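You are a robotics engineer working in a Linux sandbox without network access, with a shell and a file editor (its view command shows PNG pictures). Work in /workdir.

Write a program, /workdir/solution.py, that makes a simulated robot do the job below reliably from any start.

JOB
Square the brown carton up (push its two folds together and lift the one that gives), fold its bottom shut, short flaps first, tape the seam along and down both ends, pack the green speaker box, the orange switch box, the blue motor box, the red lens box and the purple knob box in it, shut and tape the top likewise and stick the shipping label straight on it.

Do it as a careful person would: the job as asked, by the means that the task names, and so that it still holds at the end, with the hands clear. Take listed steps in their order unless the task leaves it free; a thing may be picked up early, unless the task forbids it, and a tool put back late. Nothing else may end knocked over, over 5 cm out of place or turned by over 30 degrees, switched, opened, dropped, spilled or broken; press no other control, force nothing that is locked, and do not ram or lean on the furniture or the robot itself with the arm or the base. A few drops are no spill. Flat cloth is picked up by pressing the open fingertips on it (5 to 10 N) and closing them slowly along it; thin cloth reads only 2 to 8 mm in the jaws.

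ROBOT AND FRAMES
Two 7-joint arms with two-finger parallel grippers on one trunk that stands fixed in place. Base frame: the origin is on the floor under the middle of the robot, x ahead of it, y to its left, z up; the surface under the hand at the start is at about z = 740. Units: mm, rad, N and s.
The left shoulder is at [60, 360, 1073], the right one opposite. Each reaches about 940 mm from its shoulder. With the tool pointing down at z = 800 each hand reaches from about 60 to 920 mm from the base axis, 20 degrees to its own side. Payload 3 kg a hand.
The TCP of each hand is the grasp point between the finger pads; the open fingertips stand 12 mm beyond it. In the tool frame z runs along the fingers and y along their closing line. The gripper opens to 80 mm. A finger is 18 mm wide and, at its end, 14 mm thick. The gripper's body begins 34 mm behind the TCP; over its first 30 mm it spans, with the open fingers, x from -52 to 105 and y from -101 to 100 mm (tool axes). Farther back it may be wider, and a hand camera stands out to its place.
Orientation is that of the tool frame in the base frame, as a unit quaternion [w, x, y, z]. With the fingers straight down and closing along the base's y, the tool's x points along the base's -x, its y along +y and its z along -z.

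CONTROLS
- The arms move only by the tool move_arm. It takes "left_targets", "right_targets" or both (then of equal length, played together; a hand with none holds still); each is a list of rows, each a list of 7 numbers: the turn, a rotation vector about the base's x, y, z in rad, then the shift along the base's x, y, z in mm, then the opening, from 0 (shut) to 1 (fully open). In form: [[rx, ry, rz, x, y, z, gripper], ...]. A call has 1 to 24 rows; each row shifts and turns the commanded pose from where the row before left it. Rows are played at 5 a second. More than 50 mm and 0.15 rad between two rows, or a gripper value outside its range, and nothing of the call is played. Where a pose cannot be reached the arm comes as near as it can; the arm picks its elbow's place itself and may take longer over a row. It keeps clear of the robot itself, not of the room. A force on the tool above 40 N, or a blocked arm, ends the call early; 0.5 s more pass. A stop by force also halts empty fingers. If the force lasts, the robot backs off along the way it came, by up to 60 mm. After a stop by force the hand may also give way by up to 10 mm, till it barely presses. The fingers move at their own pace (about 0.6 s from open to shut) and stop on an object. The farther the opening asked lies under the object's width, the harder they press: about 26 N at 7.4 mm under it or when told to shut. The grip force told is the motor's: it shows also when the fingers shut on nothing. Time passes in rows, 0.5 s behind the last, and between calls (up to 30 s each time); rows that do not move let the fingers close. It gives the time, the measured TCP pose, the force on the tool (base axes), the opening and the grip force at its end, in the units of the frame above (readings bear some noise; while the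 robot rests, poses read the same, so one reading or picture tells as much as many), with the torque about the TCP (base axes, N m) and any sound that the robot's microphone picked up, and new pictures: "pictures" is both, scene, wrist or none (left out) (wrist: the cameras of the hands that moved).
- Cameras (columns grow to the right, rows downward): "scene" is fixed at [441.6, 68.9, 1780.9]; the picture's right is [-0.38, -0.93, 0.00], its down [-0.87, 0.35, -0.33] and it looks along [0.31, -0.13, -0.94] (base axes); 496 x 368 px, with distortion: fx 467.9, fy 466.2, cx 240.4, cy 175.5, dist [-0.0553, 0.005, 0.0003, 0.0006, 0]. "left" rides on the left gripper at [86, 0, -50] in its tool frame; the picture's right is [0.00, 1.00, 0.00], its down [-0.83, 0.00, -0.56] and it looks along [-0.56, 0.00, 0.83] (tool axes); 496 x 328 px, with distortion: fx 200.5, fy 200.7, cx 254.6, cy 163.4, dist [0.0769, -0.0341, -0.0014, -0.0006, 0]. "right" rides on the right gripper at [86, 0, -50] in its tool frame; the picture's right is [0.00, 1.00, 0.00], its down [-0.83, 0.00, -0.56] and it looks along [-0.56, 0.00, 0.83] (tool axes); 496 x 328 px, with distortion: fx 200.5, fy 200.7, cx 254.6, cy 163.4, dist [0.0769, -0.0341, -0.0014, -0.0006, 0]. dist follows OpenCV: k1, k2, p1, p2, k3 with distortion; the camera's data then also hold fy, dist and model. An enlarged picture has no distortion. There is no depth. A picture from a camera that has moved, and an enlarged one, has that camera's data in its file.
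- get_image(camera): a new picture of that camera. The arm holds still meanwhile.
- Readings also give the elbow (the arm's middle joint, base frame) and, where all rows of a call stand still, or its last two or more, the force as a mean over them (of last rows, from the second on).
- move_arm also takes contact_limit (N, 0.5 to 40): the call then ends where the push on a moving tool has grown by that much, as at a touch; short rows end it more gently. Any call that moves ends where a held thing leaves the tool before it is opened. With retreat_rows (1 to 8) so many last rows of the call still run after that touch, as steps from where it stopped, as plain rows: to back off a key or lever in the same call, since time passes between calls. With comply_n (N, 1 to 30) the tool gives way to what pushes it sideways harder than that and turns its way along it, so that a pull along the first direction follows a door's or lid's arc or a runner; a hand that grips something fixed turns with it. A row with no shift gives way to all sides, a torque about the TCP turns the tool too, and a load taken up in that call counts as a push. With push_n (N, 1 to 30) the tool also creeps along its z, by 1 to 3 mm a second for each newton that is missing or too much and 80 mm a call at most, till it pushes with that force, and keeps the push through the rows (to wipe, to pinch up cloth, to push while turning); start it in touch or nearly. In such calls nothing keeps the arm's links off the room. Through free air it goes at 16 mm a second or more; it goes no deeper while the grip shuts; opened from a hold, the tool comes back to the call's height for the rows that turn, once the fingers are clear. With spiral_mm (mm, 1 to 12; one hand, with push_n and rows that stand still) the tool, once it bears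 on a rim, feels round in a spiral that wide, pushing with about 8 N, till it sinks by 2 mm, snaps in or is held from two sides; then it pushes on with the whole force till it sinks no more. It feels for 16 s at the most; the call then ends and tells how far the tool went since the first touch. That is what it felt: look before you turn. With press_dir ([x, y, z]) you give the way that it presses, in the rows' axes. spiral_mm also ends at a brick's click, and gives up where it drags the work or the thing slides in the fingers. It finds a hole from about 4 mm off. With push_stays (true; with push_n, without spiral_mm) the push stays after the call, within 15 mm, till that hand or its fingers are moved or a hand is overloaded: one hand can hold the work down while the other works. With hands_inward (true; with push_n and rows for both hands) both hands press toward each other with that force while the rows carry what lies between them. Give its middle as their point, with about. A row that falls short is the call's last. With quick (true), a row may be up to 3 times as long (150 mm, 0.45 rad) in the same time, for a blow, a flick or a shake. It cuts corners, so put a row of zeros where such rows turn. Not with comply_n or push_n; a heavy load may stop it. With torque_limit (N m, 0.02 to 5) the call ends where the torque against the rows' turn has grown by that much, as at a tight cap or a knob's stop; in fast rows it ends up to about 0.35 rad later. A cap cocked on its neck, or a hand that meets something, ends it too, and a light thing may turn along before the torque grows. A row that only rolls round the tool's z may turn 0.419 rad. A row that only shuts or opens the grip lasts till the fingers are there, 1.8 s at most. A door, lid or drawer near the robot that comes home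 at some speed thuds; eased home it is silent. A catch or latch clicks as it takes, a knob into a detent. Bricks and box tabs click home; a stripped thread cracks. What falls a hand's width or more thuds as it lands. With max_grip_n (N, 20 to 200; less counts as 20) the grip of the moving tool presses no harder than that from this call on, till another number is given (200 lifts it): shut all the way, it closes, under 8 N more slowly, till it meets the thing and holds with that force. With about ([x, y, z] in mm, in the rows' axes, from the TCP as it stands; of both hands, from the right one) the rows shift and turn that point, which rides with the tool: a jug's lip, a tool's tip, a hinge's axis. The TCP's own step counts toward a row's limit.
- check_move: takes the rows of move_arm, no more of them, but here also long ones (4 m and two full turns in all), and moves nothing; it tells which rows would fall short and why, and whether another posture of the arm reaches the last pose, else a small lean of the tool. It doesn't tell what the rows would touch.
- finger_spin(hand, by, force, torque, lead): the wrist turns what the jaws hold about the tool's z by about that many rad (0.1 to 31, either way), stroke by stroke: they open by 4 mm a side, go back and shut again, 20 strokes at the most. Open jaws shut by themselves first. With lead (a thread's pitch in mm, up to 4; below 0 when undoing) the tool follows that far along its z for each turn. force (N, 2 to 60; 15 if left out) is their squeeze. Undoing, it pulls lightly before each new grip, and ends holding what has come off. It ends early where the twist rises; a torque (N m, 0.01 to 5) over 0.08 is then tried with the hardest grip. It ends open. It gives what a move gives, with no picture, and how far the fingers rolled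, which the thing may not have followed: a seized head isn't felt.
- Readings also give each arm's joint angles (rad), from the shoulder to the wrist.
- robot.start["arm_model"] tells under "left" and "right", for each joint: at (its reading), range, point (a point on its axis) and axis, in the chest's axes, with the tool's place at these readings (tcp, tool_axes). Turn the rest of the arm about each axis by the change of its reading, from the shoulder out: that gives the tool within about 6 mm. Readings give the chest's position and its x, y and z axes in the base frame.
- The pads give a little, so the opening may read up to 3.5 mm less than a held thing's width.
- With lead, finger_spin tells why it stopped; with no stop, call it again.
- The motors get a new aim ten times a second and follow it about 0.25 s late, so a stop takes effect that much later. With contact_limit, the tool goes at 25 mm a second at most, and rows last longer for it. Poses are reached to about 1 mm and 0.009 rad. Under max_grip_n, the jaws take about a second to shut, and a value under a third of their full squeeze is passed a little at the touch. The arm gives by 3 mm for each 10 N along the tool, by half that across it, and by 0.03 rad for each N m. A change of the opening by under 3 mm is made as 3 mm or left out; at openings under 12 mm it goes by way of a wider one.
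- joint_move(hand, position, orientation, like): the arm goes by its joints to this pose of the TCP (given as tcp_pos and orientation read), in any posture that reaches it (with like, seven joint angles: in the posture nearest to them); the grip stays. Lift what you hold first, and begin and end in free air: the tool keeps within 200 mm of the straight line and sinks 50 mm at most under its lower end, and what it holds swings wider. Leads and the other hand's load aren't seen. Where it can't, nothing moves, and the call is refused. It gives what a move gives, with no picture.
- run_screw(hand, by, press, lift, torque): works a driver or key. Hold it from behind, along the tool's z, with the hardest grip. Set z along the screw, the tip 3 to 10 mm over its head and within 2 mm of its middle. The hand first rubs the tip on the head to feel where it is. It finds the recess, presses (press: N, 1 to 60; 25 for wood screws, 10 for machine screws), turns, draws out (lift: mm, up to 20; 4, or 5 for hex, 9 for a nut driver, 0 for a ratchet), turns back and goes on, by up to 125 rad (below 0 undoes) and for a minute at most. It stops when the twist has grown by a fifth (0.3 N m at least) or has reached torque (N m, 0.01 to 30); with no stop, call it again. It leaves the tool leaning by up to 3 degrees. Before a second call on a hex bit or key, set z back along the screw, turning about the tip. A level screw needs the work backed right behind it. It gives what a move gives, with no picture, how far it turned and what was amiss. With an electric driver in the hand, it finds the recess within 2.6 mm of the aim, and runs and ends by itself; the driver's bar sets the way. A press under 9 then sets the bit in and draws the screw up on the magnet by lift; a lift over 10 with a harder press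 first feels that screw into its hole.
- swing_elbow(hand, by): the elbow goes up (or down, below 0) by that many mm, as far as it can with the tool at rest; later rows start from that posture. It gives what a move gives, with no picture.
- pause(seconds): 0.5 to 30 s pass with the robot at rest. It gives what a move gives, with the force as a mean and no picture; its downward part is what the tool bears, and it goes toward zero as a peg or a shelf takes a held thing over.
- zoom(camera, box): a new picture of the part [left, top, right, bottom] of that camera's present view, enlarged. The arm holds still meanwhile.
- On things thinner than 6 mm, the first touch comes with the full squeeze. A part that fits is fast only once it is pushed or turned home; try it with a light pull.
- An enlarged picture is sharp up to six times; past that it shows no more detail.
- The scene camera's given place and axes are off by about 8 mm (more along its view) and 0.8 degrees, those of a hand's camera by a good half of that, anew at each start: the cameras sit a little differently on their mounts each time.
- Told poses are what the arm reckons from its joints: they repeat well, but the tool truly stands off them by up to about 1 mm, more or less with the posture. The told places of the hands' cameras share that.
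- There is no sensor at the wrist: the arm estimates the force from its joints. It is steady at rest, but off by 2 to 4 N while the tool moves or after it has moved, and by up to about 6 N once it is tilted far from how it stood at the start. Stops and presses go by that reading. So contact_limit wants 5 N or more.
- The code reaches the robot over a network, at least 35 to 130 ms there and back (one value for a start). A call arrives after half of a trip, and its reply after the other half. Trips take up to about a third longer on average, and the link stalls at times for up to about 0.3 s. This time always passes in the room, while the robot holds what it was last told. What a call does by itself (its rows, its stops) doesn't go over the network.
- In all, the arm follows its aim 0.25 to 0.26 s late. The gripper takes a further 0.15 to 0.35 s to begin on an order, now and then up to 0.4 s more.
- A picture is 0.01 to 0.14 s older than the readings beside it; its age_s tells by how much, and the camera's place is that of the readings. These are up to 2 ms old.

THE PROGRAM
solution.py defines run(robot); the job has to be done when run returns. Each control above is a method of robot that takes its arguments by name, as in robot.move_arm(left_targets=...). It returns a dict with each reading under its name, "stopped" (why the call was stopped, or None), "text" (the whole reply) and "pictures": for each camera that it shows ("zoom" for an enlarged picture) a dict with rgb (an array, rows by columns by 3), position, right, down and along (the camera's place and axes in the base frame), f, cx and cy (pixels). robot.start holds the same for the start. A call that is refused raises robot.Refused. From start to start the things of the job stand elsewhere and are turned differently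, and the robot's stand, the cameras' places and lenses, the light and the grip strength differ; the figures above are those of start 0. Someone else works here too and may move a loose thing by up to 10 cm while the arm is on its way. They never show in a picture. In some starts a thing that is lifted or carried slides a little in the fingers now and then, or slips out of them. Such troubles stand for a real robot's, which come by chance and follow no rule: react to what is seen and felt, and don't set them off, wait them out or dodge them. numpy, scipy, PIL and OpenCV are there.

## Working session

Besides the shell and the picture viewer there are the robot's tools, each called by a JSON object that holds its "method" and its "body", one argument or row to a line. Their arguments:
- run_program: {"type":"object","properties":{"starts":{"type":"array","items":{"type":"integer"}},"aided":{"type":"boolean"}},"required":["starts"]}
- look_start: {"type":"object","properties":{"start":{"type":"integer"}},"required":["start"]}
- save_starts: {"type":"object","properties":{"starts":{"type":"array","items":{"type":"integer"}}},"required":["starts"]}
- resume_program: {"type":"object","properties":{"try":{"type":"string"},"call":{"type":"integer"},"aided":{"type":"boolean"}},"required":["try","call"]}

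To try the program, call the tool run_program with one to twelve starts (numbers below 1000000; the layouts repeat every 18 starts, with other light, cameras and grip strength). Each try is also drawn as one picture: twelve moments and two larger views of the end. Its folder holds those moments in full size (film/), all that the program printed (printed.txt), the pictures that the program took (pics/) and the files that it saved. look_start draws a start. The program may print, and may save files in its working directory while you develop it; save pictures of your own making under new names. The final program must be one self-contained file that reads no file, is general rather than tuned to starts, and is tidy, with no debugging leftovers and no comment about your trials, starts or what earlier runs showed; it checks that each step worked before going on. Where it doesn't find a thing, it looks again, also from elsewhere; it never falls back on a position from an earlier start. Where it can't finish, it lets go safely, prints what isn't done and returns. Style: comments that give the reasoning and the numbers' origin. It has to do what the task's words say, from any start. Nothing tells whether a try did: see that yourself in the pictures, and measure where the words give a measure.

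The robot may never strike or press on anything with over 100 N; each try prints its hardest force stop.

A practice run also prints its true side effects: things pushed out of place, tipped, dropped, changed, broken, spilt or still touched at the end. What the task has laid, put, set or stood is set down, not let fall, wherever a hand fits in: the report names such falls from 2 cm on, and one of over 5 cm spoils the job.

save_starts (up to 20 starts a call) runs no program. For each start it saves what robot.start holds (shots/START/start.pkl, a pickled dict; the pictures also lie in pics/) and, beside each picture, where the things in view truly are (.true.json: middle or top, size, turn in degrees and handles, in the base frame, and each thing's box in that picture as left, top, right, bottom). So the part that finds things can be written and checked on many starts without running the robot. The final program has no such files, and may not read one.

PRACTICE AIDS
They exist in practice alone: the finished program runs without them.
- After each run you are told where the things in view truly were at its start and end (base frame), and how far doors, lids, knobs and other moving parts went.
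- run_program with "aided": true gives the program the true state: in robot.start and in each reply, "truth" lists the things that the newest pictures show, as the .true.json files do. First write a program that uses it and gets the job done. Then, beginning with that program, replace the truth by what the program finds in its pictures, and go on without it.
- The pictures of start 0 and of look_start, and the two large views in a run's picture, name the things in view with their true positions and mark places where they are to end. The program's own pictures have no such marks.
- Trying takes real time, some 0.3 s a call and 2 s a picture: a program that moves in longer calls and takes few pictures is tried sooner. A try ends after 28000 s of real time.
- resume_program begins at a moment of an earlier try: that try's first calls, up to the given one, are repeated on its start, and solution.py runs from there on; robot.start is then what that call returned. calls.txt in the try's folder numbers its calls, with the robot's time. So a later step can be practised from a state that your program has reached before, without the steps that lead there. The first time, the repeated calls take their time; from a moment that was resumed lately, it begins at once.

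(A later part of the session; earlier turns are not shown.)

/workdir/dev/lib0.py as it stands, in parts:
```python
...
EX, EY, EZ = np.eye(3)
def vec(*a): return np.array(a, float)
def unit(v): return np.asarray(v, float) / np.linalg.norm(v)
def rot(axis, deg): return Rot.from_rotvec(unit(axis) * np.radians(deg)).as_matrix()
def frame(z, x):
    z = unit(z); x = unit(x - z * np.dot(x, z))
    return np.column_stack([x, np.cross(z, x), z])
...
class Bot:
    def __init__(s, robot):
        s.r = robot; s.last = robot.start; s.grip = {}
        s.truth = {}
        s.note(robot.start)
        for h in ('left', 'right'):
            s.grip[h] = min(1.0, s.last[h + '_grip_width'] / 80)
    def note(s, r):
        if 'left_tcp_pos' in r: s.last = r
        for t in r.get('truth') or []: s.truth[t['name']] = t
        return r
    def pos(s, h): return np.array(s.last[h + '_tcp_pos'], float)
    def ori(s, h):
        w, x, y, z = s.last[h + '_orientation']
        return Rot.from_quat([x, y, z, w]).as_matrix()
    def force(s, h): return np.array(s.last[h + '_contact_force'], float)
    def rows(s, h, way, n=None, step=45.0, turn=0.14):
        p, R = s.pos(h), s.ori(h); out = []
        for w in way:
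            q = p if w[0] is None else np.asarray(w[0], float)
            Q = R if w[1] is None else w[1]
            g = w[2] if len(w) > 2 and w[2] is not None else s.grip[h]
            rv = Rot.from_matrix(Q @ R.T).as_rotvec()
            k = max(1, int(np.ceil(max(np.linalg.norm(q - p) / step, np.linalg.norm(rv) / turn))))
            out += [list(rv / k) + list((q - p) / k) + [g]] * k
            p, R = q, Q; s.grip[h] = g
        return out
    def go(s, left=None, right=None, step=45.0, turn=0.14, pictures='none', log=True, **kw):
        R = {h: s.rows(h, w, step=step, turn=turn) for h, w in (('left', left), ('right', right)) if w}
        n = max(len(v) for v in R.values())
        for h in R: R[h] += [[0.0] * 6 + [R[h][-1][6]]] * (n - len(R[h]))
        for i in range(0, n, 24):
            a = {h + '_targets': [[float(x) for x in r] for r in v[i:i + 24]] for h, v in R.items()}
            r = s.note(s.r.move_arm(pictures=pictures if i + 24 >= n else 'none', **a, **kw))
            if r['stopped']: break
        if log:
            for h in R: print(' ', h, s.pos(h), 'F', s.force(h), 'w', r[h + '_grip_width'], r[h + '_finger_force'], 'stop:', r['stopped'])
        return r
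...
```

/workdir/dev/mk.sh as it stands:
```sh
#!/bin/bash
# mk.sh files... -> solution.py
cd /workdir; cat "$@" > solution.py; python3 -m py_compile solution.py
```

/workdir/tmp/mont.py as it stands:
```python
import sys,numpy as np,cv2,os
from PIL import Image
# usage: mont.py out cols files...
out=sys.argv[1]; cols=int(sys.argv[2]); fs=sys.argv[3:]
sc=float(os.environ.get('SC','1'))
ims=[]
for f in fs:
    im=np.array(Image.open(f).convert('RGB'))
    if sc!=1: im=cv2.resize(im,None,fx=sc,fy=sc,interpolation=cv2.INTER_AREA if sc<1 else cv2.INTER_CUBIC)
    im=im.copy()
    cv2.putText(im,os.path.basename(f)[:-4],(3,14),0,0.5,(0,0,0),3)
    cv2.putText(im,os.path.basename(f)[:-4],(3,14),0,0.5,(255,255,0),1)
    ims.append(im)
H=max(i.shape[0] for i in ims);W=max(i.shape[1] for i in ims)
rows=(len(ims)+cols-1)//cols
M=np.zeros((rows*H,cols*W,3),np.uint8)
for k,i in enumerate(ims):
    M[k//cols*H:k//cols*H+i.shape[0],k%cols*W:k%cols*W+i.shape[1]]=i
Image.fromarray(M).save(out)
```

{"method": "run_program", "body": {
  "starts": [7]
}}

```text
start 7: the program ran to its end; ended at 18 s after 12 calls; force stops 0; side effects: none; picture: runs/005_start7/film.png
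truly, at the start (base frame, mm): brown carton middle [672.0, 37.0, 742.0], turned -91.0 degrees; green speaker box middle [613.0, 223.0, 757.0], turned -65.0 degrees; brown carton inside top [628.0, 37.0, 818.0], turned -91.0 degrees; orange switch box middle [602.0, 334.0, 757.0], turned -34.0 degrees; blue motor box middle [733.0, 201.0, 757.0], turned -168.0 degrees; red lens box middle [712.0, 387.0, 757.0], turned 113.0 degrees; purple knob box middle [868.0, 366.0, 757.0], turned 147.0 degrees; shipping label middle [894.0, -304.0, 815.0], turned -87.0 degrees; brown carton back bottom flap middle [582.0, -112.0, 751.0], turned to 0.0 degrees (shut 90.0, open 0.0); brown carton right bottom flap middle [586.0, -148.0, 744.0], turned to -0.0 degrees (shut 90.0, open 0.0); brown carton front bottom flap middle [583.0, 37.0, 742.0], turned to 0.0 degrees (shut 90.0, open 0.0); brown carton left bottom flap middle [588.0, 73.0, 748.0], turned to 0.0 degrees (shut 90.0, open 0.0); brown carton back wall middle [671.0, -113.0, 751.0], turned to 178.0 degrees (shut 90.0, open 0.0); brown carton left wall middle [673.0, 72.0, 748.0], turned to 2.0 degrees (shut 90.0, open 0.0)
truly, at the end (base frame, mm): brown carton middle [672.0, 37.0, 742.0], turned -91.0 degrees; green speaker box middle [613.0, 223.0, 757.0], turned -65.0 degrees; brown carton inside top [628.0, 37.0, 818.0], turned -91.0 degrees; orange switch box middle [602.0, 334.0, 757.0], turned -34.0 degrees; blue motor box middle [733.0, 201.0, 757.0], turned -168.0 degrees; red lens box middle [712.0, 387.0, 757.0], turned 113.0 degrees; purple knob box middle [868.0, 366.0, 757.0], turned 147.0 degrees; shipping label middle [894.0, -304.0, 815.0], turned -87.0 degrees; brown carton back bottom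 flap middle [582.0, -112.0, 751.0], turned to 0.0 degrees (shut 90.0, open 0.0); brown carton back wall middle [671.0, -113.0, 751.0], turned to 178.0 degrees (shut 90.0, open 0.0); brown carton left bottom flap middle [588.0, 73.0, 748.0], turned to 0.0 degrees (shut 90.0, open 0.0); brown carton front bottom flap middle [583.0, 37.0, 742.0], turned to 0.0 degrees (shut 90.0, open 0.0); brown carton back top flap middle [760.0, -114.0, 751.0], turned to 0.0 degrees (shut 90.0, open 0.0); brown carton left wall middle [673.0, 72.0, 748.0], turned to 2.0 degrees (shut 90.0, open 0.0); brown carton left top flap middle [758.0, 71.0, 748.0], turned to 0.0 degrees (shut 90.0, open 0.0); brown carton front top flap middle [761.0, 36.0, 742.0], turned to 0.0 degrees (shut 90.0, open 0.0)
truly, parts that move: brown carton back bottom flap turns from 90 (shut) to 0 (open) degrees: 0 at the start, 0 to 0 on the way, 0 at the end; brown carton right bottom flap turns from 90 (shut) to 0 (open) degrees: -0 at the start, -0 to -0 on the way, -0 at the end; brown carton front bottom flap turns from 90 (shut) to 0 (open) degrees: 0 at the start, 0 to 0 on the way, 0 at the end; brown carton left bottom flap turns from 90 (shut) to 0 (open) degrees: 0 at the start, 0 to 0 on the way, 0 at the end; brown carton back wall turns from 90 (shut) to 0 (open) degrees: 178 at the start, 178 to 178 on the way, 178 at the end; brown carton left wall turns from 90 (shut) to 0 (open) degrees: 2 at the start, 2 to 2 on the way, 2 at the end; brown carton back top flap turns from 90 (shut) to 0 (open) degrees: 0 at the start, 0 to 0 on the way, 0 at the end; brown carton front top flap turns from 90 (shut) to 0 (open) degrees: 0 at the start, 0 to 0 on the way, 0 at the end
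[ 560.   140.3 1053. ] [[ 0.   1.   0. ]
 [ 0.6  0.  -0.8]
 [-0.8  0.  -0.6]]
  left [ 559.   140.  1053.9] F [-0.6 -2.4 -0.7] w 80.1 0.1 stop: None
  right [ 559.8 -150.1  950.4] F [0.6 0.6 2.1] w 80.1 0.0 stop: None
  right [ 559.7 -150.5  950.4] F [-0.5  0.6  1.8] w 80.1 0.1 stop: None
  right [ 559.8 -149.5 1009.8] F [1.6 1.2 0.8] w 0.0 24.0 stop: None
  right [ 560.  -149.8 1009.8] F [1.3 0.9 0.6] w 0.0 24.5 stop: None
  right [ 560.2 -149.8 1010. ] F [0.  1.7 0.5] w 39.9 0.1 stop: None
[ 560.2 -149.8 1010. ] [[ 0.  1.  0.]
 [ 1.  0.  0.]
 [ 0.  0. -1.]]
  right [ 560.1 -150.2 1009.7] F [-0.9 -1.8  3. ] w 80.1 0.0 stop: None
```

```bash
cd /workdir; python3 tmp/mont.py tmp/m.png 3 runs/005_start7/pics/*zoom*.png; cat runs/005_start7/pics/*zoom*.json | sed 's/}/}\n/g'
```

```text
{"position": [559.6, 230.2, 1010.9], "right": [1.0, 0.0001, 0.0046], "down": [-0.0046, -0.0001, 1.0], "along": [0.0001, -1.0, -0.0001], "f": 453.1, "cx": 249.0, "cy": 163.7, "age_s": 0.032}
{"position": [559.4, 230.5, 1010.9], "right": [1.0, 0.0019, 0.0033], "down": [-0.0032, -0.0004, 1.0], "along": [0.0019, -1.0, -0.0004], "f": 453.1, "cx": 249.0, "cy": 163.7, "age_s": 0.032}
{"position": [559.4, 230.4, 1010.9], "right": [1.0, 0.0017, 0.0032], "down": [-0.0032, -0.0005, 1.0], "along": [0.0017, -1.0, -0.0005], "f": 1105.9, "cx": 251.1, "cy": 166.8, "age_s": 0.013}
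{"position": [559.4, 230.5, 1010.9], "right": [1.0, 0.0018, 0.0033], "down": [-0.0033, -0.0005, 1.0], "along": [0.0018, -1.0, -0.0005], "f": 1105.9, "cx": 251.1, "cy": 166.8, "age_s": 0.027}
{"position": [559.4, 230.5, 1010.9], "right": [1.0, 0.0018, 0.0033], "down": [-0.0032, -0.0005, 1.0], "along": [0.0018, -1.0, -0.0005], "f": 623.3, "cx": 249.6, "cy": 164.6, "age_s": 0.04}
{"position": [559.3, 230.5, 1010.9], "right": [1.0, 0.0018, 0.0033], "down": [-0.0033, -0.0005, 1.0], "along": [0.0018, -1.0, -0.0005], "f": 493.5, "cx": 249.1, "cy": 164.0, "age_s": 0.02}
```

View /workdir/tmp/m.png

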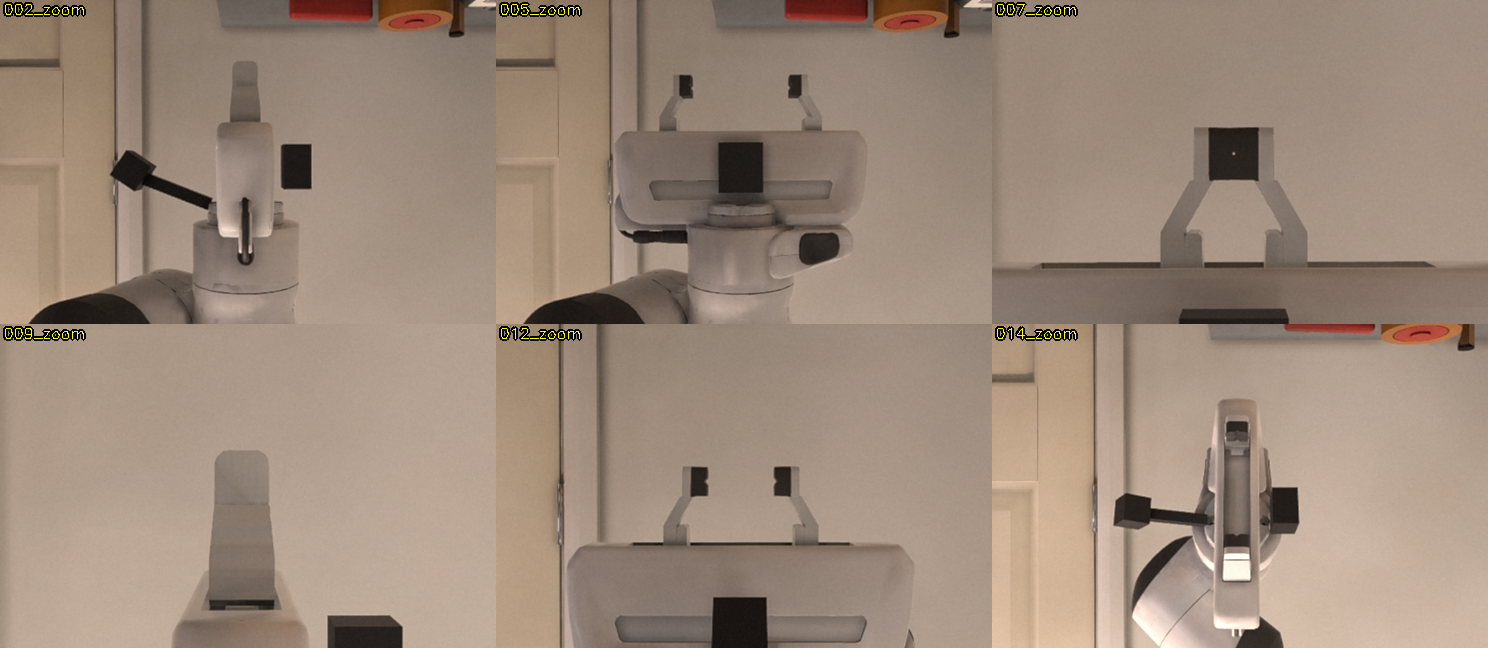

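```bash
cd /workdir; cat >> dev/lib0.py <<'E'
def angles(b):
    out=[]
    for n,t in b.truth.items():
        if 'now' in t: out.append(''.join(w[0] for w in n.replace('brown carton ','').replace('back','Back').split())+'=%d'%t['now'])
    c=b.truth.get('brown carton')
    return ' '.join(sorted(out))+' | %s yaw %s tilt %s'%(c['centre'],c['yaw'],c['tilt'])
E
cat > dev/e3.py <<'E'
def run(robot):
    b=Bot(robot)
    t=b.truth['brown carton']; c=vec(*t['centre'][:2],740); u=rot(EZ,t['yaw'])@EX; w=np.cross(EZ,u)
    RL=frame(-EZ,-u); RR=frame(-EZ,u)
    L=lambda a,z: c+u*a+EZ*z
    b.go(left=[(L(-130,150),RL,0.0)],right=[(L(290,150),RR,0.0)])
    b.go(left=[(L(-130,15),RL)],right=[(L(290,15),RR)])
    b.go(left=[(L(-121,15),RL)],right=[(L(275,15),RR)],pictures='scene')
    print(angles(b))
    for a in (272,269,266,263):
        b.go(right=[(L(a,15),RR)]); print(a,angles(b), b.force('left'))
    for th in (4,8,12,16,20,25,30,35,40):
        r=np.radians(th)
        b.go(right=[(L(110+151*np.cos(r)+6,11+150*np.sin(r)),RR)],pictures='scene' if th in (12,40) else 'none'); print(th,angles(b), b.force('left'))
E
dev/mk.sh dev/lib0.py dev/e3.py
```

```text
(no output)
```

{"method": "run_program", "body": {
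  "starts": [7],
  "aided": true
}}

```text
start 7: the program ran to its end; ended at 17 s after 16 calls; force stops 0; side effects: wj carton right is still touched; wj carton left is still touched; wj spares2 is still touched; picture: runs/006_start7/film.png
truly, at the start (base frame, mm): brown carton middle [672.0, 37.0, 742.0], turned -91.0 degrees; green speaker box middle [613.0, 223.0, 757.0], turned -65.0 degrees; brown carton inside top [628.0, 37.0, 818.0], turned -91.0 degrees; orange switch box middle [602.0, 334.0, 757.0], turned -34.0 degrees; blue motor box middle [733.0, 201.0, 757.0], turned -168.0 degrees; red lens box middle [712.0, 387.0, 757.0], turned 113.0 degrees; purple knob box middle [868.0, 366.0, 757.0], turned 147.0 degrees; shipping label middle [894.0, -304.0, 815.0], turned -87.0 degrees; brown carton back bottom flap middle [582.0, -112.0, 751.0], turned to 0.0 degrees (shut 90.0, open 0.0); brown carton right bottom flap middle [586.0, -148.0, 744.0], turned to -0.0 degrees (shut 90.0, open 0.0); brown carton front bottom flap middle [583.0, 37.0, 742.0], turned to 0.0 degrees (shut 90.0, open 0.0); brown carton left bottom flap middle [588.0, 73.0, 748.0], turned to 0.0 degrees (shut 90.0, open 0.0); brown carton back wall middle [671.0, -113.0, 751.0], turned to 178.0 degrees (shut 90.0, open 0.0); brown carton left wall middle [673.0, 72.0, 748.0], turned to 2.0 degrees (shut 90.0, open 0.0)
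truly, at the end (base frame, mm): brown carton middle [673.0, 59.0, 770.0], turned -90.0 degrees; green speaker box middle [613.0, 223.0, 757.0], turned -65.0 degrees; brown carton inside top [629.0, 78.0, 844.0], turned -90.0 degrees; orange switch box middle [602.0, 334.0, 757.0], turned -34.0 degrees; blue motor box middle [733.0, 202.0, 757.0], turned -168.0 degrees; red lens box middle [712.0, 387.0, 757.0], turned 113.0 degrees; purple knob box middle [868.0, 366.0, 757.0], turned 147.0 degrees; shipping label middle [894.0, -304.0, 815.0], turned -87.0 degrees; brown carton left wall middle [673.0, 94.0, 767.0], turned to 2.1 degrees (shut 90.0, open 0.0); brown carton right wall middle [673.0, -120.0, 819.0], turned to 2.0 degrees (shut 90.0, open 0.0); brown carton left top flap middle [758.0, 94.0, 767.0], turned to 0.0 degrees (shut 90.0, open 0.0); brown carton right bottom flap middle [588.0, -119.0, 819.0], turned to -0.0 degrees (shut 90.0, open 0.0); brown carton left bottom flap middle [588.0, 95.0, 767.0], turned to 0.0 degrees (shut 90.0, open 0.0); brown carton back wall middle [673.0, -84.0, 817.0], turned to 178.0 degrees (shut 90.0, open 0.0); brown carton right top flap middle [758.0, -120.0, 819.0], turned to -0.0 degrees (shut 90.0, open 0.0); brown carton front top flap middle [762.0, 59.0, 770.0], turned to -0.0 degrees (shut 90.0, open 0.0)
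truly, parts that move: brown carton back bottom flap turns from 90 (shut) to 0 (open) degrees: 0 at the start, 0 to 0 on the way, 0 at the end; brown carton right bottom flap turns from 90 (shut) to 0 (open) degrees: -0 at the start, -0 to -0 on the way, -0 at the end; brown carton front bottom flap turns from 90 (shut) to 0 (open) degrees: 0 at the start, 0 to 0 on the way, -0 at the end; brown carton left bottom flap turns from 90 (shut) to 0 (open) degrees: 0 at the start, 0 to 0 on the way, 0 at the end; brown carton back wall turns from 90 (shut) to 0 (open) degrees: 178 at the start, 178 to 178 on the way, 178 at the end; brown carton left wall turns from 90 (shut) to 0 (open) degrees: 2 at the start, 2 to 2.1 on the way, 2.1 at the end; brown carton left top flap turns from 90 (shut) to 0 (open) degrees: 0 at the start, 0 to 0 on the way, 0 at the end; brown carton back top flap turns from 90 (shut) to 0 (open) degrees: 0 at the start, 0 to 0 on the way, 0 at the end
tf=0 lbf=0 ltf=0 lw=2 rbf=0 | [672.0, 37.0, 742.0] yaw -91.0 tilt 0
  right [ 668.1 -234.9  755. ] F [-0.6 -0.4  1.2] w 0.0 25.1 stop: None
272 Bbf=0 Btf=0 Bw=178 fbf=0 ftf=0 lbf=0 ltf=0 lw=2 rbf=0 | [672.0, 37.0, 742.0] yaw -91.0 tilt 0 [-1.4 -0.5 -0.4]
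  right [ 666.8 -232.1  755.7] F [0.5 0.1 2. ] w 0.0 25.4 stop: None
269 Bbf=0 Btf=0 Bw=178 fbf=0 ftf=0 lbf=0 ltf=0 lw=2 rbf=0 | [672.0, 37.0, 742.0] yaw -91.0 tilt 0 [-1.5 -0.4 -0.3]
  right [ 667.8 -229.4  754.6] F [ 1.5 -1.9  2.7] w 0.0 24.6 stop: None
266 Bbf=0 Btf=0 Bw=178 fbf=0 ftf=0 lbf=0 ltf=0 lw=2 rbf=0 | [672.0, 39.0, 742.0] yaw -90.0 tilt 0 [-1.1  0.7 -0.7]
  right [ 667.9 -227.3  754.9] F [-0.2 -5.7  2.5] w 0.0 24.9 stop: None
263 Bbf=0 Btf=0 Bw=178 fbf=0 ftf=0 lbf=0 ltf=0 lw=2 rbf=0 | [672.0, 41.0, 742.0] yaw -90.0 tilt 0 [-0.8  3.7  0.1]
  right [ 666.8 -228.9  761.4] F [-0.2 -1.1 -0.4] w 0.0 25.0 stop: None
4 Bbf=0 Btf=0 Bw=178 fbf=0 ftf=0 lbf=0 ltf=0 lw=2 rbf=0 | [672.0, 40.0, 744.0] yaw -90.0 tilt 1 [-0.5  1.4 -0.6]
  right [ 666.6 -228.5  771.7] F [ 0.4 -2.  -0.1] w 0.0 24.6 stop: None
8 Bbf=0 Btf=0 Bw=178 fbf=0 ftf=0 lbf=0 ltf=0 lw=2 rbf=0 | [671.0, 40.0, 747.0] yaw -90.0 tilt 2 [ 0.   1.5 -0.2]
  right [ 668.1 -227.2  782. ] F [-0.1 -3.6 -0.4] w 0.0 25.4 stop: None
12 Bbf=0 Btf=0 Bw=178 fbf=0 ftf=0 lbf=0 ltf=0 lw=2 rbf=0 | [672.0, 41.0, 750.0] yaw -90.0 tilt 4 [-0.2  2.1 -0.4]
  right [ 667.8 -225.4  792.4] F [-0.4 -2.7 -0.2] w 0.0 24.8 stop: None
16 Bbf=0 Btf=0 Bw=178 fbf=0 ftf=0 lbf=0 ltf=0 lw=2 rbf=0 | [672.0, 42.0, 753.0] yaw -90.0 tilt 6 [ 0.4  2.8 -1. ]
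  right [ 668.  -221.8  802.5] F [ 1.2 -7.5  1.5] w 0.0 24.9 stop: None
20 Bbf=0 Btf=0 Bw=178 fbf=0 ftf=0 lbf=0 ltf=0 lw=2 rbf=0 | [672.0, 44.0, 756.0] yaw -90.0 tilt 7 [ 1.2  6.2 -2.4]
  right [ 667.4 -218.3  815.1] F [ -0.9 -10.8   1.3] w 0.0 24.7 stop: None
25 Bbf=0 Btf=0 Bw=178 fbf=0 ftf=0 lbf=0 ltf=0 lw=2 rbf=0 | [672.0, 46.0, 759.0] yaw -90.0 tilt 9 [ 2.3 10.1 -1.4]
  right [ 667.8 -213.   827.3] F [  0.  -19.4   3.9] w 0.0 25.2 stop: None
30 Bbf=0 Btf=0 Bw=178 fbf=0 ftf=0 lbf=0 ltf=0 lw=2 rbf=0 | [672.0, 50.0, 763.0] yaw -90.0 tilt 11 [-1.  15.8  0.4]
  right [ 668.6 -207.3  836.8] F [  0.6 -27.3   6. ] w 0.0 24.9 stop: None
35 Bbf=0 Btf=0 Bw=178 fbf=0 ftf=0 lbf=0 ltf=0 lw=2 rbf=0 | [673.0, 54.0, 766.0] yaw -90.0 tilt 13 [-0.6 22.5 -0.3]
  right [ 669.7 -199.9  849.1] F [ -1.6 -35.4   9.7] w 0.0 25.3 stop: None
40 Bbf=0 Btf=0 Bw=178 fbf=0 ftf=0 lbf=0 ltf=0 lw=2 rbf=0 | [673.0, 59.0, 769.0] yaw -90.0 tilt 15 [-1.5 30.1  0.8]
```

```bash
cd /workdir; cat > dev/e3.py <<'E'
def run(robot):
    b=Bot(robot)
    t=b.truth['brown carton']; c=vec(*t['centre'][:2],740); u=rot(EZ,t['yaw'])@EX; w=np.cross(EZ,u)
    RL=frame(-EZ,-u); RR=frame(-EZ,u)
    L=lambda a,z: c+u*a+EZ*z
    b.go(left=[(L(-130,150),RL,0.0)],right=[(L(290,150),RR,0.0)])
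    b.go(left=[(L(-130,14),RL)],right=[(L(290,14),RR)])
    b.go(left=[(L(-119,14),RL)],right=[(L(270,14),RR)],pictures='scene')
    def step(du,dz,pic='none'):
        r=b.note(robot.move_arm(right_targets=[[0,0,0]+list(u*du+EZ*dz)+[0]]*1+[[0]*7]*2,pictures=pic))
        T=b.truth
        print('%5.1f %5.1f'%((b.pos('right')-c)@u,b.pos('right')[2]-740),'L %5.1f %5.1f'%((b.pos('left')-c)@u,b.pos('left')[2]-740),b.force('right'),b.force('left'),[T[k]['now'] for k in T if 'wall' in k],T['brown carton']['centre'],r['stopped'])
    for i in range(4): step(-2,0)
    for i in range(3): step(-0.5,2)
    for i in range(5): step(-2,0)
    for i in range(6): step(-0.5,3)
    step(0,0,'scene')
E
dev/mk.sh dev/lib0.py dev/e3.py
```

```text
(no output)
```

{"method": "run_program", "body": {
  "starts": [1],
  "aided": true
}}

```text
start 1: the program ran to its end; ended at 28 s after 22 calls; force stops 0; side effects: wj carton is still touched; wj carton right is still touched; wj carton back is still touched; wj carton left is still touched; picture: runs/007_start1/film.png
truly, at the start (base frame, mm): brown carton middle [700.0, 15.0, 742.0], turned -90.0 degrees; green speaker box middle [620.0, 202.0, 757.0], turned -87.0 degrees; brown carton inside top [655.0, 15.0, 818.0], turned -90.0 degrees; orange switch box middle [566.0, 315.0, 757.0], turned -7.0 degrees; blue motor box middle [828.0, 326.0, 757.0], turned 119.0 degrees; red lens box middle [712.0, 330.0, 757.0], turned -42.0 degrees; purple knob box middle [797.0, 166.0, 757.0], turned -8.0 degrees; shipping label middle [870.0, -295.0, 815.0], turned -90.0 degrees; brown carton back bottom flap middle [611.0, -135.0, 751.0], turned to 0.0 degrees (shut 90.0, open 0.0); brown carton back wall middle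 [700.0, -135.0, 751.0], turned to 178.0 degrees (shut 90.0, open 0.0); brown carton front bottom flap middle [611.0, 15.0, 742.0], turned to 0.0 degrees (shut 90.0, open 0.0); brown carton back top flap middle [789.0, -135.0, 751.0], turned to 0.0 degrees (shut 90.0, open 0.0); brown carton left bottom flap middle [615.0, 50.0, 748.0], turned to 0.0 degrees (shut 90.0, open 0.0); brown carton left wall middle [700.0, 50.0, 748.0], turned to 2.0 degrees (shut 90.0, open 0.0); brown carton front top flap middle [789.0, 15.0, 742.0], turned to 0.0 degrees (shut 90.0, open 0.0); brown carton left top flap middle [785.0, 50.0, 748.0], turned to 0.0 degrees (shut 90.0, open 0.0)
truly, at the end (base frame, mm): brown carton middle [701.0, 25.0, 749.0], turned -90.0 degrees; green speaker box middle [620.0, 202.0, 757.0], turned -87.0 degrees; brown carton inside top [657.0, 30.0, 825.0], turned -90.0 degrees; orange switch box middle [566.0, 315.0, 757.0], turned -7.0 degrees; blue motor box middle [828.0, 326.0, 757.0], turned 119.0 degrees; red lens box middle [712.0, 330.0, 757.0], turned -42.0 degrees; purple knob box middle [797.0, 166.0, 757.0], turned -8.0 degrees; shipping label middle [870.0, -295.0, 815.0], turned -90.0 degrees; brown carton left wall middle [701.0, 60.0, 753.0], turned to 2.0 degrees (shut 90.0, open 0.0); brown carton right wall middle [700.0, -160.0, 763.0], turned to 2.0 degrees (shut 90.0, open 0.0); brown carton left top flap middle [786.0, 60.0, 753.0], turned to 0.0 degrees (shut 90.0, open 0.0); brown carton left bottom flap middle [616.0, 61.0, 753.0], turned to 0.0 degrees (shut 90.0, open 0.0); brown carton back wall middle [700.0, -124.0, 767.0], turned to 178.0 degrees (shut 90.0, open 0.0); brown carton right top flap middle [785.0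, -160.0, 763.0], turned to -0.0 degrees (shut 90.0, open 0.0); brown carton right bottom flap middle [615.0, -159.0, 763.0], turned to -0.0 degrees (shut 90.0, open 0.0); brown carton front top flap middle [790.0, 24.0, 749.0], turned to 0.0 degrees (shut 90.0, open 0.0)
truly, parts that move: brown carton back bottom flap turns from 90 (shut) to 0 (open) degrees: 0 at the start, 0 to 0 on the way, 0 at the end; brown carton back wall turns from 90 (shut) to 0 (open) degrees: 178 at the start, 178 to 178 on the way, 178 at the end; brown carton front bottom flap turns from 90 (shut) to 0 (open) degrees: 0 at the start, 0 to 0 on the way, 0 at the end; brown carton back top flap turns from 90 (shut) to 0 (open) degrees: 0 at the start, 0 to 0 on the way, 0 at the end; brown carton left bottom flap turns from 90 (shut) to 0 (open) degrees: 0 at the start, 0 to 0 on the way, 0 at the end; brown carton left wall turns from 90 (shut) to 0 (open) degrees: 2 at the start, 2 to 2 on the way, 2 at the end; brown carton front top flap turns from 90 (shut) to 0 (open) degrees: 0 at the start, 0 to 0 on the way, 0 at the end; brown carton left top flap turns from 90 (shut) to 0 (open) degrees: 0 at the start, 0 to 0 on the way, 0 at the end
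  left [699.1 145.4 890.3] F [-0.4  2.6  1. ] w 0.0 17.0 stop: None
  right [ 699.8 -274.9  890.3] F [-2.4  0.8  1.8] w 0.0 14.0 stop: None
  left [699.9 144.8 754.5] F [0.3 1.6 0.5] w 0.0 16.4 stop: None
  right [ 700.6 -275.3  753.6] F [-0.8 -1.1  1.5] w 0.0 14.1 stop: None
  left [700.  133.9 753.1] F [0.  2.5 0.4] w 0.0 16.9 stop: None
  right [ 699.5 -255.5  754.1] F [-0.6 -1.1  2. ] w 0.0 13.4 stop: None
268.1  14.2 L -119.1  13.5 [-1.7 -2.8  0.2] [0.2 2.6 0.3] [178.0, 2.0] [700.0, 15.0, 742.0] None
267.3  14.1 L -119.8  13.5 [-0.5 -6.1  0. ] [0.1 5.  0.3] [178.0, 2.0] [700.0, 16.0, 742.0] None
266.4  14.3 L -120.4  13.4 [-1.  -7.3 -0.1] [-0.1  6.1  0.6] [178.0, 2.0] [700.0, 17.0, 742.0] None
265.3  14.4 L -121.6  13.4 [-2.5 -9.1 -0.1] [0.3 8.2 0.7] [178.0, 2.0] [700.0, 18.0, 742.0] None
264.9  15.7 L -122.0  13.4 [-2.6 -7.4 -0.4] [0.3 8.8 0.8] [178.0, 2.0] [700.0, 18.0, 742.0] None
264.5  17.9 L -122.6  13.5 [ -2.1 -10.2  -0.4] [0.  9.5 1.2] [178.0, 2.0] [700.0, 18.0, 743.0] None
264.2  19.4 L -122.7  13.5 [-1.8 -8.5 -0.6] [0.1 9.8 0.8] [178.0, 2.0] [700.0, 19.0, 743.0] None
263.5  19.6 L -123.4  13.6 [ -2.2 -11.8  -2.1] [ 0.  11.3  1.2] [178.0, 2.0] [701.0, 20.0, 743.0] None
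262.1  19.8 L -124.2  13.6 [ -1.2 -13.7  -1. ] [-0.3 12.8  1.2] [178.0, 2.0] [700.0, 20.0, 743.0] None
261.2  19.1 L -125.3  13.4 [ -1.5 -14.6  -0.6] [-0.4 14.6  1.3] [178.0, 2.0] [701.0, 22.0, 743.0] None
260.4  19.5 L -126.3  13.6 [ -1.4 -17.6   1.9] [-0.3 16.2  1.8] [178.0, 2.0] [701.0, 22.0, 743.0] None
259.5  19.7 L -127.3  13.5 [ -2.7 -18.9   1.7] [-0.2 18.   2. ] [178.0, 2.0] [701.0, 24.0, 743.0] None
259.0  22.0 L -127.5  13.5 [ -0.6 -18.2   2.5] [-0.6 18.3  2.2] [178.0, 2.0] [701.0, 24.0, 744.0] None
258.6  26.1 L -127.8  13.5 [ -1.6 -18.5   1.6] [-0.6 18.9  2.1] [178.0, 2.0] [701.0, 24.0, 745.0] None
258.5  28.6 L -127.9  13.4 [ -1.9 -18.8   0.7] [-0.7 19.1  2.2] [178.0, 2.0] [701.0, 24.0, 746.0] None
257.8  31.6 L -128.1  13.4 [ -1.6 -20.3   0.1] [-0.5 19.6  2.1] [178.0, 2.0] [701.0, 24.0, 747.0] None
257.7  34.9 L -128.3  13.4 [ -1.3 -17.7   0.8] [-0.7 19.8  2.1] [178.0, 2.0] [701.0, 25.0, 748.0] None
257.3  37.8 L -128.3  13.4 [ -1.8 -18.5   3.4] [-0.5 20.   1.9] [178.0, 2.0] [701.0, 25.0, 749.0] None
257.3  37.8 L -128.4  13.4 [ -1.7 -18.5   3.4] [-0.3 19.8  2.2] [178.0, 2.0] [701.0, 25.0, 749.0] None
```

```bash
cd /workdir; cat > dev/e3.py <<'E'
def run(robot):
    b=Bot(robot)
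    def setup():
        t=b.truth['brown carton']; c=vec(*t['centre'][:2],740); u=rot(EZ,t['yaw'])@EX; w=np.cross(EZ,u)
        return c,u,w
    c,u,w=setup()
    def show(tag,r):
        T=b.truth
        print(tag,'%5.1f %5.1f'%((b.pos('right')-c)@u,b.pos('right')[2]-740),'L %5.1f %5.1f'%((b.pos('left')-c)@u,b.pos('left')[2]-740),b.force('right'),b.force('left'),[T[k]['now'] for k in T if 'wall' in k],T['brown carton']['centre'],r['stopped'])
    def step(dl,du,dz,n=1,pic='none'):
        return b.note(robot.move_arm(left_targets=[[0,0,0]+list(u*dl/n)+[0]]*n+[[0]*7],right_targets=[[0,0,0]+list((u*du+EZ*dz)/n)+[0]]*n+[[0]*7],pictures=pic))
    first=True
    for tl,zl,tr,zr in [(2,1.8,10,9.5),(2,1.8,10,7.5),(0,0.5,0,2),(2,1.8,-10,4)]:
        R0=frame(-EZ,-w)
        RL=rot(w,-tl)@R0; RR=rot(w,tr)@R0
        kl=RL@vec(0,-14,12); kr=RR@vec(0,14,12)
        L=lambda a,z: c+u*a+EZ*z
        if first:
            print(kl@u,kr@u,RL[:,2]@u,RR[:,2]@u)
            b.go(left=[(L(-130,100),RL,0.0)],right=[(L(290,100),RR,0.0)],log=False)
        b.go(left=[(L(-116,zl+5)-kl,RL,0.0)],right=[(L(266,zr+5)-kr,RR,0.0)],log=False)
        r=b.go(left=[(L(-111,zl)-kl,RL,0.0)],right=[(L(261,zr)-kr,RR,0.0)],log=False,pictures='scene' if first else 'none'); show('at',r)
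        first=False
        show('push',step(6,-6,0,2))
        show('push',step(6,-6,4,2))
        show('lift',step(3,-3,6,2))
        show('lift',step(0,-1,10,2))
        if b.truth['brown carton left wall']['now']>4: break
        step(0,1,-20,2); step(-18,18,0,2)
        c,u,w=setup()
E
dev/mk.sh dev/lib0.py dev/e3.py
```

```text
(no output)
```

{"method": "run_program", "body": {
  "starts": [1],
  "aided": true
}}

```text
start 1: the program ran to its end; ended at 9 s after 7 calls; force stops 0; side effects: wj carton is still touched; wj carton right is still touched; wj carton back is still touched; wj carton left is still touched; picture: runs/008_start1/film.png
truly, at the start (base frame, mm): brown carton middle [700.0, 15.0, 742.0], turned -90.0 degrees; green speaker box middle [620.0, 202.0, 757.0], turned -87.0 degrees; brown carton inside top [655.0, 15.0, 818.0], turned -90.0 degrees; orange switch box middle [566.0, 315.0, 757.0], turned -7.0 degrees; blue motor box middle [828.0, 326.0, 757.0], turned 119.0 degrees; red lens box middle [712.0, 330.0, 757.0], turned -42.0 degrees; purple knob box middle [797.0, 166.0, 757.0], turned -8.0 degrees; shipping label middle [870.0, -295.0, 815.0], turned -90.0 degrees; brown carton back bottom flap middle [611.0, -135.0, 751.0], turned to 0.0 degrees (shut 90.0, open 0.0); brown carton back wall middle [700.0, -135.0, 751.0], turned to 178.0 degrees (shut 90.0, open 0.0); brown carton front bottom flap middle [611.0, 15.0, 742.0], turned to 0.0 degrees (shut 90.0, open 0.0); brown carton back top flap middle [789.0, -135.0, 751.0], turned to 0.0 degrees (shut 90.0, open 0.0); brown carton left bottom flap middle [615.0, 50.0, 748.0], turned to 0.0 degrees (shut 90.0, open 0.0); brown carton left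 wall middle [700.0, 50.0, 748.0], turned to 2.0 degrees (shut 90.0, open 0.0); brown carton front top flap middle [789.0, 15.0, 742.0], turned to 0.0 degrees (shut 90.0, open 0.0); brown carton left top flap middle [785.0, 50.0, 748.0], turned to 0.0 degrees (shut 90.0, open 0.0)
truly, at the end (base frame, mm): brown carton middle [701.0, 14.0, 742.0], turned -90.0 degrees; green speaker box middle [620.0, 202.0, 757.0], turned -87.0 degrees; brown carton inside top [657.0, 14.0, 818.0], turned -90.0 degrees; orange switch box middle [566.0, 315.0, 757.0], turned -7.0 degrees; blue motor box middle [828.0, 326.0, 757.0], turned 119.0 degrees; red lens box middle [712.0, 330.0, 757.0], turned -42.0 degrees; purple knob box middle [797.0, 166.0, 757.0], turned -8.0 degrees; shipping label middle [870.0, -295.0, 815.0], turned -90.0 degrees; brown carton left wall middle [701.0, 50.0, 758.0], turned to 9.8 degrees (shut 90.0, open 0.0); brown carton right wall middle [701.0, -171.0, 755.0], turned to 9.7 degrees (shut 90.0, open 0.0); brown carton left top flap middle [786.0, 50.0, 758.0], turned to 0.0 degrees (shut 90.0, open 0.0); brown carton back wall middle [701.0, -134.0, 771.0], turned to 170.3 degrees (shut 90.0, open 0.0); brown carton left bottom flap middle [616.0, 50.0, 758.0], turned to 0.0 degrees (shut 90.0, open 0.0); brown carton right top flap middle [786.0, -171.0, 754.0], turned to -0.0 degrees (shut 90.0, open 0.0); brown carton right bottom flap middle [616.0, -170.0, 754.0], turned to -0.0 degrees (shut 90.0, open 0.0); brown carton back top flap middle [790.0, -134.0, 771.0], turned to 0.0 degrees (shut 90.0, open 0.0)
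truly, parts that move: brown carton back bottom flap turns from 90 (shut) to 0 (open) degrees: 0 at the start, 0 to 0 on the way, 0 at the end; brown carton back wall turns from 90 (shut) to 0 (open) degrees: 178 at the start, 170.3 to 178 on the way, 170.3 at the end; brown carton front bottom flap turns from 90 (shut) to 0 (open) degrees: 0 at the start, 0 to 0 on the way, 0 at the end; brown carton back top flap turns from 90 (shut) to 0 (open) degrees: 0 at the start, 0 to 0 on the way, 0 at the end; brown carton left bottom flap turns from 90 (shut) to 0 (open) degrees: 0 at the start, 0 to 0 on the way, 0 at the end; brown carton left wall turns from 90 (shut) to 0 (open) degrees: 2 at the start, 2 to 9.8 on the way, 9.8 at the end; brown carton front top flap turns from 90 (shut) to 0 (open) degrees: 0 at the start, 0 to 0 on the way, 0 at the end; brown carton left top flap turns from 90 (shut) to 0 (open) degrees: 0 at the start, 0 to 0 on the way, 0 at the end
14.410265538697352 -15.871086674174078 0.03489949670250097 -0.17364817766693033
at 276.0  18.6 L -125.4  13.5 [-2.9 -1.4  2.6] [0.6 2.3 0.3] [178.0, 2.0] [700.0, 15.0, 742.0] None
push 273.2  18.9 L -122.8  13.7 [ 0.4 -7.7  2.3] [0.7 8.6 0.5] [178.0, 2.0] [700.0, 14.0, 742.0] None
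push 271.9  22.9 L -121.7  13.8 [ -2.  -15.1   0.6] [ 1.1 17.8  1.2] [176.6, 3.4] [701.0, 14.0, 742.0] None
lift 270.8  29.0 L -121.3  13.8 [ -2.9 -19.2   1.8] [-0.1 21.4  2.1] [174.3, 5.7] [701.0, 14.0, 742.0] None
lift 269.7  39.4 L -121.2  13.8 [ -4.8 -19.    1.6] [ 0.1 21.2  1.8] [170.3, 9.8] [701.0, 14.0, 742.0] None
```

```bash
cd /workdir; python3 - <<'E'
s=open('dev/lib0.py').read()
s=s.replace("""            s.grip[h] = min(1.0, s.last[h + '_grip_width'] / 80)
""","""            s.grip[h] = min(1.0, s.last[h + '_grip_width'] / 80)
            if s.last[h + '_finger_force'] > 5: s.grip[h] = 0.0
        s.cmd = {}
        s.sync()
    def sync(s, hands=('left', 'right')):
        for h in hands: s.cmd[h] = (s.pos(h), s.ori(h))
""")
s=s.replace("p, R = s.pos(h), s.ori(h); out = []","p, R = s.cmd[h]; out = []")
s=s.replace("""            p, R = q, Q; s.grip[h] = g
""","""            p, R = q, Q; s.grip[h] = g
        s.cmd[h] = (p, R)
""")
s=s.replace("""            if r['stopped']: break
""","""            if r['stopped']:
                s.sync(R); break
""")
s=s.replace("log=True","log=False")
s+='''
def st(b,tag='',r=None):
    print(tag,'R',b.pos('right'),b.force('right'),'L',b.pos('left'),b.force('left'),angles(b),(b.last['stopped'] or '')[:60])
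'''
open('dev/lib0.py','w').write(s)
E
cat > dev/e3.py <<'E'
def run(robot):
    b=Bot(robot)
    t=b.truth['brown carton']; c=vec(*t['centre'][:2],740); u=rot(EZ,t['yaw'])@EX; w=np.cross(EZ,u)
    def show(tag):
        T=b.truth
        print(tag,'%5.1f %5.1f'%((b.pos('right')-c)@u,b.pos('right')[2]-740),'L %5.1f %5.1f'%((b.pos('left')-c)@u,b.pos('left')[2]-740),b.force('right'),b.force('left'),[T[k]['now'] for k in T if 'left wall' in k],T['brown carton']['centre'],T['brown carton']['tilt'],b.last['stopped'])
    R0=frame(-EZ,-w)
    L=lambda a,z: c+u*a+EZ*z
    RL=rot(w,-2)@R0; RR=rot(w,-10)@R0
    KL=vec(0,-14,12); KR=vec(0,14,12)
    RR=rot(w,10)@R0
    print(RR[:,2]@u)
    b.go(left=[(L(-130,100),RL,0.0)],right=[(L(290,100),RR,0.0)])
    b.go(left=[(L(-116,7)-RL@KL,RL),(L(-111,1.8)-RL@KL,RL)],right=[(L(266,14)-RR@KR,RR),(L(261,9.5)-RR@KR,RR)],pictures='scene')
    def C(th,F):
        r=np.radians(th); p=vec(110+150*np.cos(r),3.5+150*np.sin(r)); d=unit(p-vec(-110,3.5))
        p=p-d*F*0.5+vec(0,1)
        return L(*p),L(-110+F*0.5*d[0],1.8)
    def arc(ths,F,RR,RL,KL,pic='none'):
        l=[];r=[]
        for th in ths:
            a,bb=C(th,F); r.append((a-RR@KR,RR)); l.append((bb-RL@KL,RL))
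        b.go(left=l,right=r,pictures=pic); show('%d'%ths[-1])
    arc([2,2],14,RR,RL,KL); arc([3,4,6,8],20,RR,RL,KL); arc([11,14,17],15,RR,RL,KL); arc([20,24],10,RR,RL,KL);arc([24,24],6,RR,RL,KL,'scene')
    # swing the left hand round
    a,bb=C(24,6); way=[]
    for k in range(1,13):
        ph=np.radians(90*k/12); R=rot(EZ,-90*k/12)@R0
        ext=14*np.cos(ph)+9*np.sin(ph)
        way.append((bb-u*ext+EZ*12,R))
    b.go(left=way); show('turned'); print(b.ori('left')[:,0]@u)
    RL=b.cmd['left'][1]; KL=vec(-9,0,12)
    arc([28,32,36,40],6,RR,RL,KL); arc([44,48],6,RR,RL,KL,'scene')
    RL=rot(w,-15)@RL; print(RL[:,2]@u); KL=vec(-9,0,15)
    arc([50,54,58,62,66],6,RR,RL,KL,'scene')
    for th in (60,54,48,42,36,30):
        arc([th],2,RR,RL,KL)
E
dev/mk.sh dev/lib0.py dev/e3.py
```

```text
(no output)
```

{"method": "run_program", "body": {
  "starts": [1],
  "aided": true
}}

```text
start 1: the program ran to its end; ended at 22 s after 17 calls; force stops 0; side effects: wj carton right is still touched; wj carton back is still touched; wj carton left is still touched; picture: runs/009_start1/film.png
truly, at the start (base frame, mm): brown carton middle [700.0, 15.0, 742.0], turned -90.0 degrees; green speaker box middle [620.0, 202.0, 757.0], turned -87.0 degrees; brown carton inside top [655.0, 15.0, 818.0], turned -90.0 degrees; orange switch box middle [566.0, 315.0, 757.0], turned -7.0 degrees; blue motor box middle [828.0, 326.0, 757.0], turned 119.0 degrees; red lens box middle [712.0, 330.0, 757.0], turned -42.0 degrees; purple knob box middle [797.0, 166.0, 757.0], turned -8.0 degrees; shipping label middle [870.0, -295.0, 815.0], turned -90.0 degrees; brown carton back bottom flap middle [611.0, -135.0, 751.0], turned to 0.0 degrees (shut 90.0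, open 0.0); brown carton back wall middle [700.0, -135.0, 751.0], turned to 178.0 degrees (shut 90.0, open 0.0); brown carton front bottom flap middle [611.0, 15.0, 742.0], turned to 0.0 degrees (shut 90.0, open 0.0); brown carton back top flap middle [789.0, -135.0, 751.0], turned to 0.0 degrees (shut 90.0, open 0.0); brown carton left bottom flap middle [615.0, 50.0, 748.0], turned to 0.0 degrees (shut 90.0, open 0.0); brown carton left wall middle [700.0, 50.0, 748.0], turned to 2.0 degrees (shut 90.0, open 0.0); brown carton front top flap middle [789.0, 15.0, 742.0], turned to 0.0 degrees (shut 90.0, open 0.0); brown carton left top flap middle [785.0, 50.0, 748.0], turned to 0.0 degrees (shut 90.0, open 0.0)
truly, at the end (base frame, mm): brown carton middle [685.0, 13.0, 742.0], turned -87.0 degrees; green speaker box middle [620.0, 202.0, 757.0], turned -87.0 degrees; brown carton inside top [641.0, 10.0, 819.0], turned -87.0 degrees; orange switch box middle [566.0, 315.0, 757.0], turned -7.0 degrees; blue motor box middle [828.0, 326.0, 757.0], turned 119.0 degrees; red lens box middle [712.0, 330.0, 757.0], turned -42.0 degrees; purple knob box middle [797.0, 166.0, 757.0], turned -8.0 degrees; shipping label middle [870.0, -295.0, 815.0], turned -90.0 degrees; brown carton left wall middle [683.0, 59.0, 784.0], turned to 30.3 degrees (shut 90.0, open 0.0); brown carton right wall middle [696.0, -163.0, 780.0], turned to 30.3 degrees (shut 90.0, open 0.0); brown carton left top flap middle [767.0, 64.0, 784.0], turned to 0.0 degrees (shut 90.0, open 0.0); brown carton right bottom flap middle [611.0, -168.0, 779.0], turned to -0.0 degrees (shut 90.0, open 0.0); brown carton back wall middle [693.0, -117.0, 821.0], turned to 149.7 degrees (shut 90.0, open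 0.0); brown carton right top flap middle [780.0, -158.0, 779.0], turned to -0.0 degrees (shut 90.0, open 0.0); brown carton left bottom flap middle [598.0, 54.0, 784.0], turned to 0.0 degrees (shut 90.0, open 0.0); brown carton front top flap middle [774.0, 18.0, 742.0], turned to 0.3 degrees (shut 90.0, open 0.0)
truly, parts that move: brown carton back bottom flap turns from 90 (shut) to 0 (open) degrees: 0 at the start, 0 to 0 on the way, 0 at the end; brown carton back wall turns from 90 (shut) to 0 (open) degrees: 178 at the start, 112.5 to 178 on the way, 149.7 at the end; brown carton front bottom flap turns from 90 (shut) to 0 (open) degrees: 0 at the start, 0 to 0 on the way, 0 at the end; brown carton back top flap turns from 90 (shut) to 0 (open) degrees: 0 at the start, 0 to 0 on the way, 0 at the end; brown carton left bottom flap turns from 90 (shut) to 0 (open) degrees: 0 at the start, 0 to 0 on the way, 0 at the end; brown carton left wall turns from 90 (shut) to 0 (open) degrees: 2 at the start, 2 to 67.5 on the way, 30.3 at the end; brown carton front top flap turns from 90 (shut) to 0 (open) degrees: 0 at the start, 0 to 0.3 on the way, 0.3 at the end; brown carton left top flap turns from 90 (shut) to 0 (open) degrees: 0 at the start, 0 to 0 on the way, 0 at the end
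-0.17364817766693033
2 273.8  18.9 L -122.1  14.3 [ 0.9 -9.1  1.5] [ 0.6 10.   0.8] [2.0] [701.0, 14.0, 742.0] 0 None
8 271.6  34.5 L -121.7  14.3 [ -2.6 -14.9   1.7] [ 0.6 14.5  1.2] [7.8] [701.0, 14.0, 742.0] 0 None
17 267.7  56.9 L -122.1  14.3 [ -2.2 -11.8  -0.1] [ 0.9 12.   0.7] [14.8] [701.0, 14.0, 743.0] 1 None
24 263.2  74.2 L -123.5  14.0 [ -4.5 -10.7   1. ] [0.5 9.9 0.9] [17.0] [701.0, 15.0, 747.0] 3 None
24 263.0  74.1 L -124.0  14.0 [-4.5 -8.5  0.4] [0.9 7.3 0.5] [17.9] [701.0, 15.0, 746.0] 2 None
turned 263.7  74.0 L -120.2  14.4 [-2.3 -9.2  1.6] [0.8 9.5 2. ] [18.2] [686.0, 15.0, 746.0] 2 None
-0.9999799941582944
40 240.9 109.9 L -118.8  14.2 [-1.6 -6.4  3.6] [-0.3  6.8  1.2] [39.9] [686.0, 12.0, 742.0] 0 None
48 226.2 125.5 L -118.7  14.0 [-1.6 -4.9  2.1] [0.2 6.2 0.6] [48.3] [686.0, 12.0, 742.0] 0 None
0.25881904510252074
66 187.3 151.3 L -120.7  14.0 [-3.3 -7.   3.1] [-0.4  5.4 -1.1] [67.5] [687.0, 10.0, 743.0] 1 None
60 201.6 143.7 L -120.6  13.9 [-0.9 -2.6  2.5] [-0.9  2.   0.1] [61.0] [687.0, 11.0, 743.0] 1 None
54 214.2 135.4 L -121.0  13.9 [-1.5 -4.   2.7] [-0.4  2.  -0.7] [54.9] [687.0, 11.0, 743.0] 0 None
48 226.3 125.4 L -121.2  13.9 [-1.7 -3.9  2.4] [-0.9  2.5  0.4] [48.8] [686.0, 12.0, 743.0] 0 None
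42 237.1 114.4 L -121.1  13.9 [ 0.2 -2.5  2.4] [-1.7  3.1  1.7] [42.8] [686.0, 12.0, 742.0] 0 None
36 247.0 101.9 L -121.6  14.0 [-2.4 -1.   2.7] [-0.2  1.7 -0.2] [36.6] [686.0, 13.0, 742.0] 0 None
30 255.7  88.5 L -121.7  13.9 [-2.3 -3.1  1.6] [-0.8  2.1 -0.1] [30.3] [685.0, 13.0, 742.0] 0 None
```

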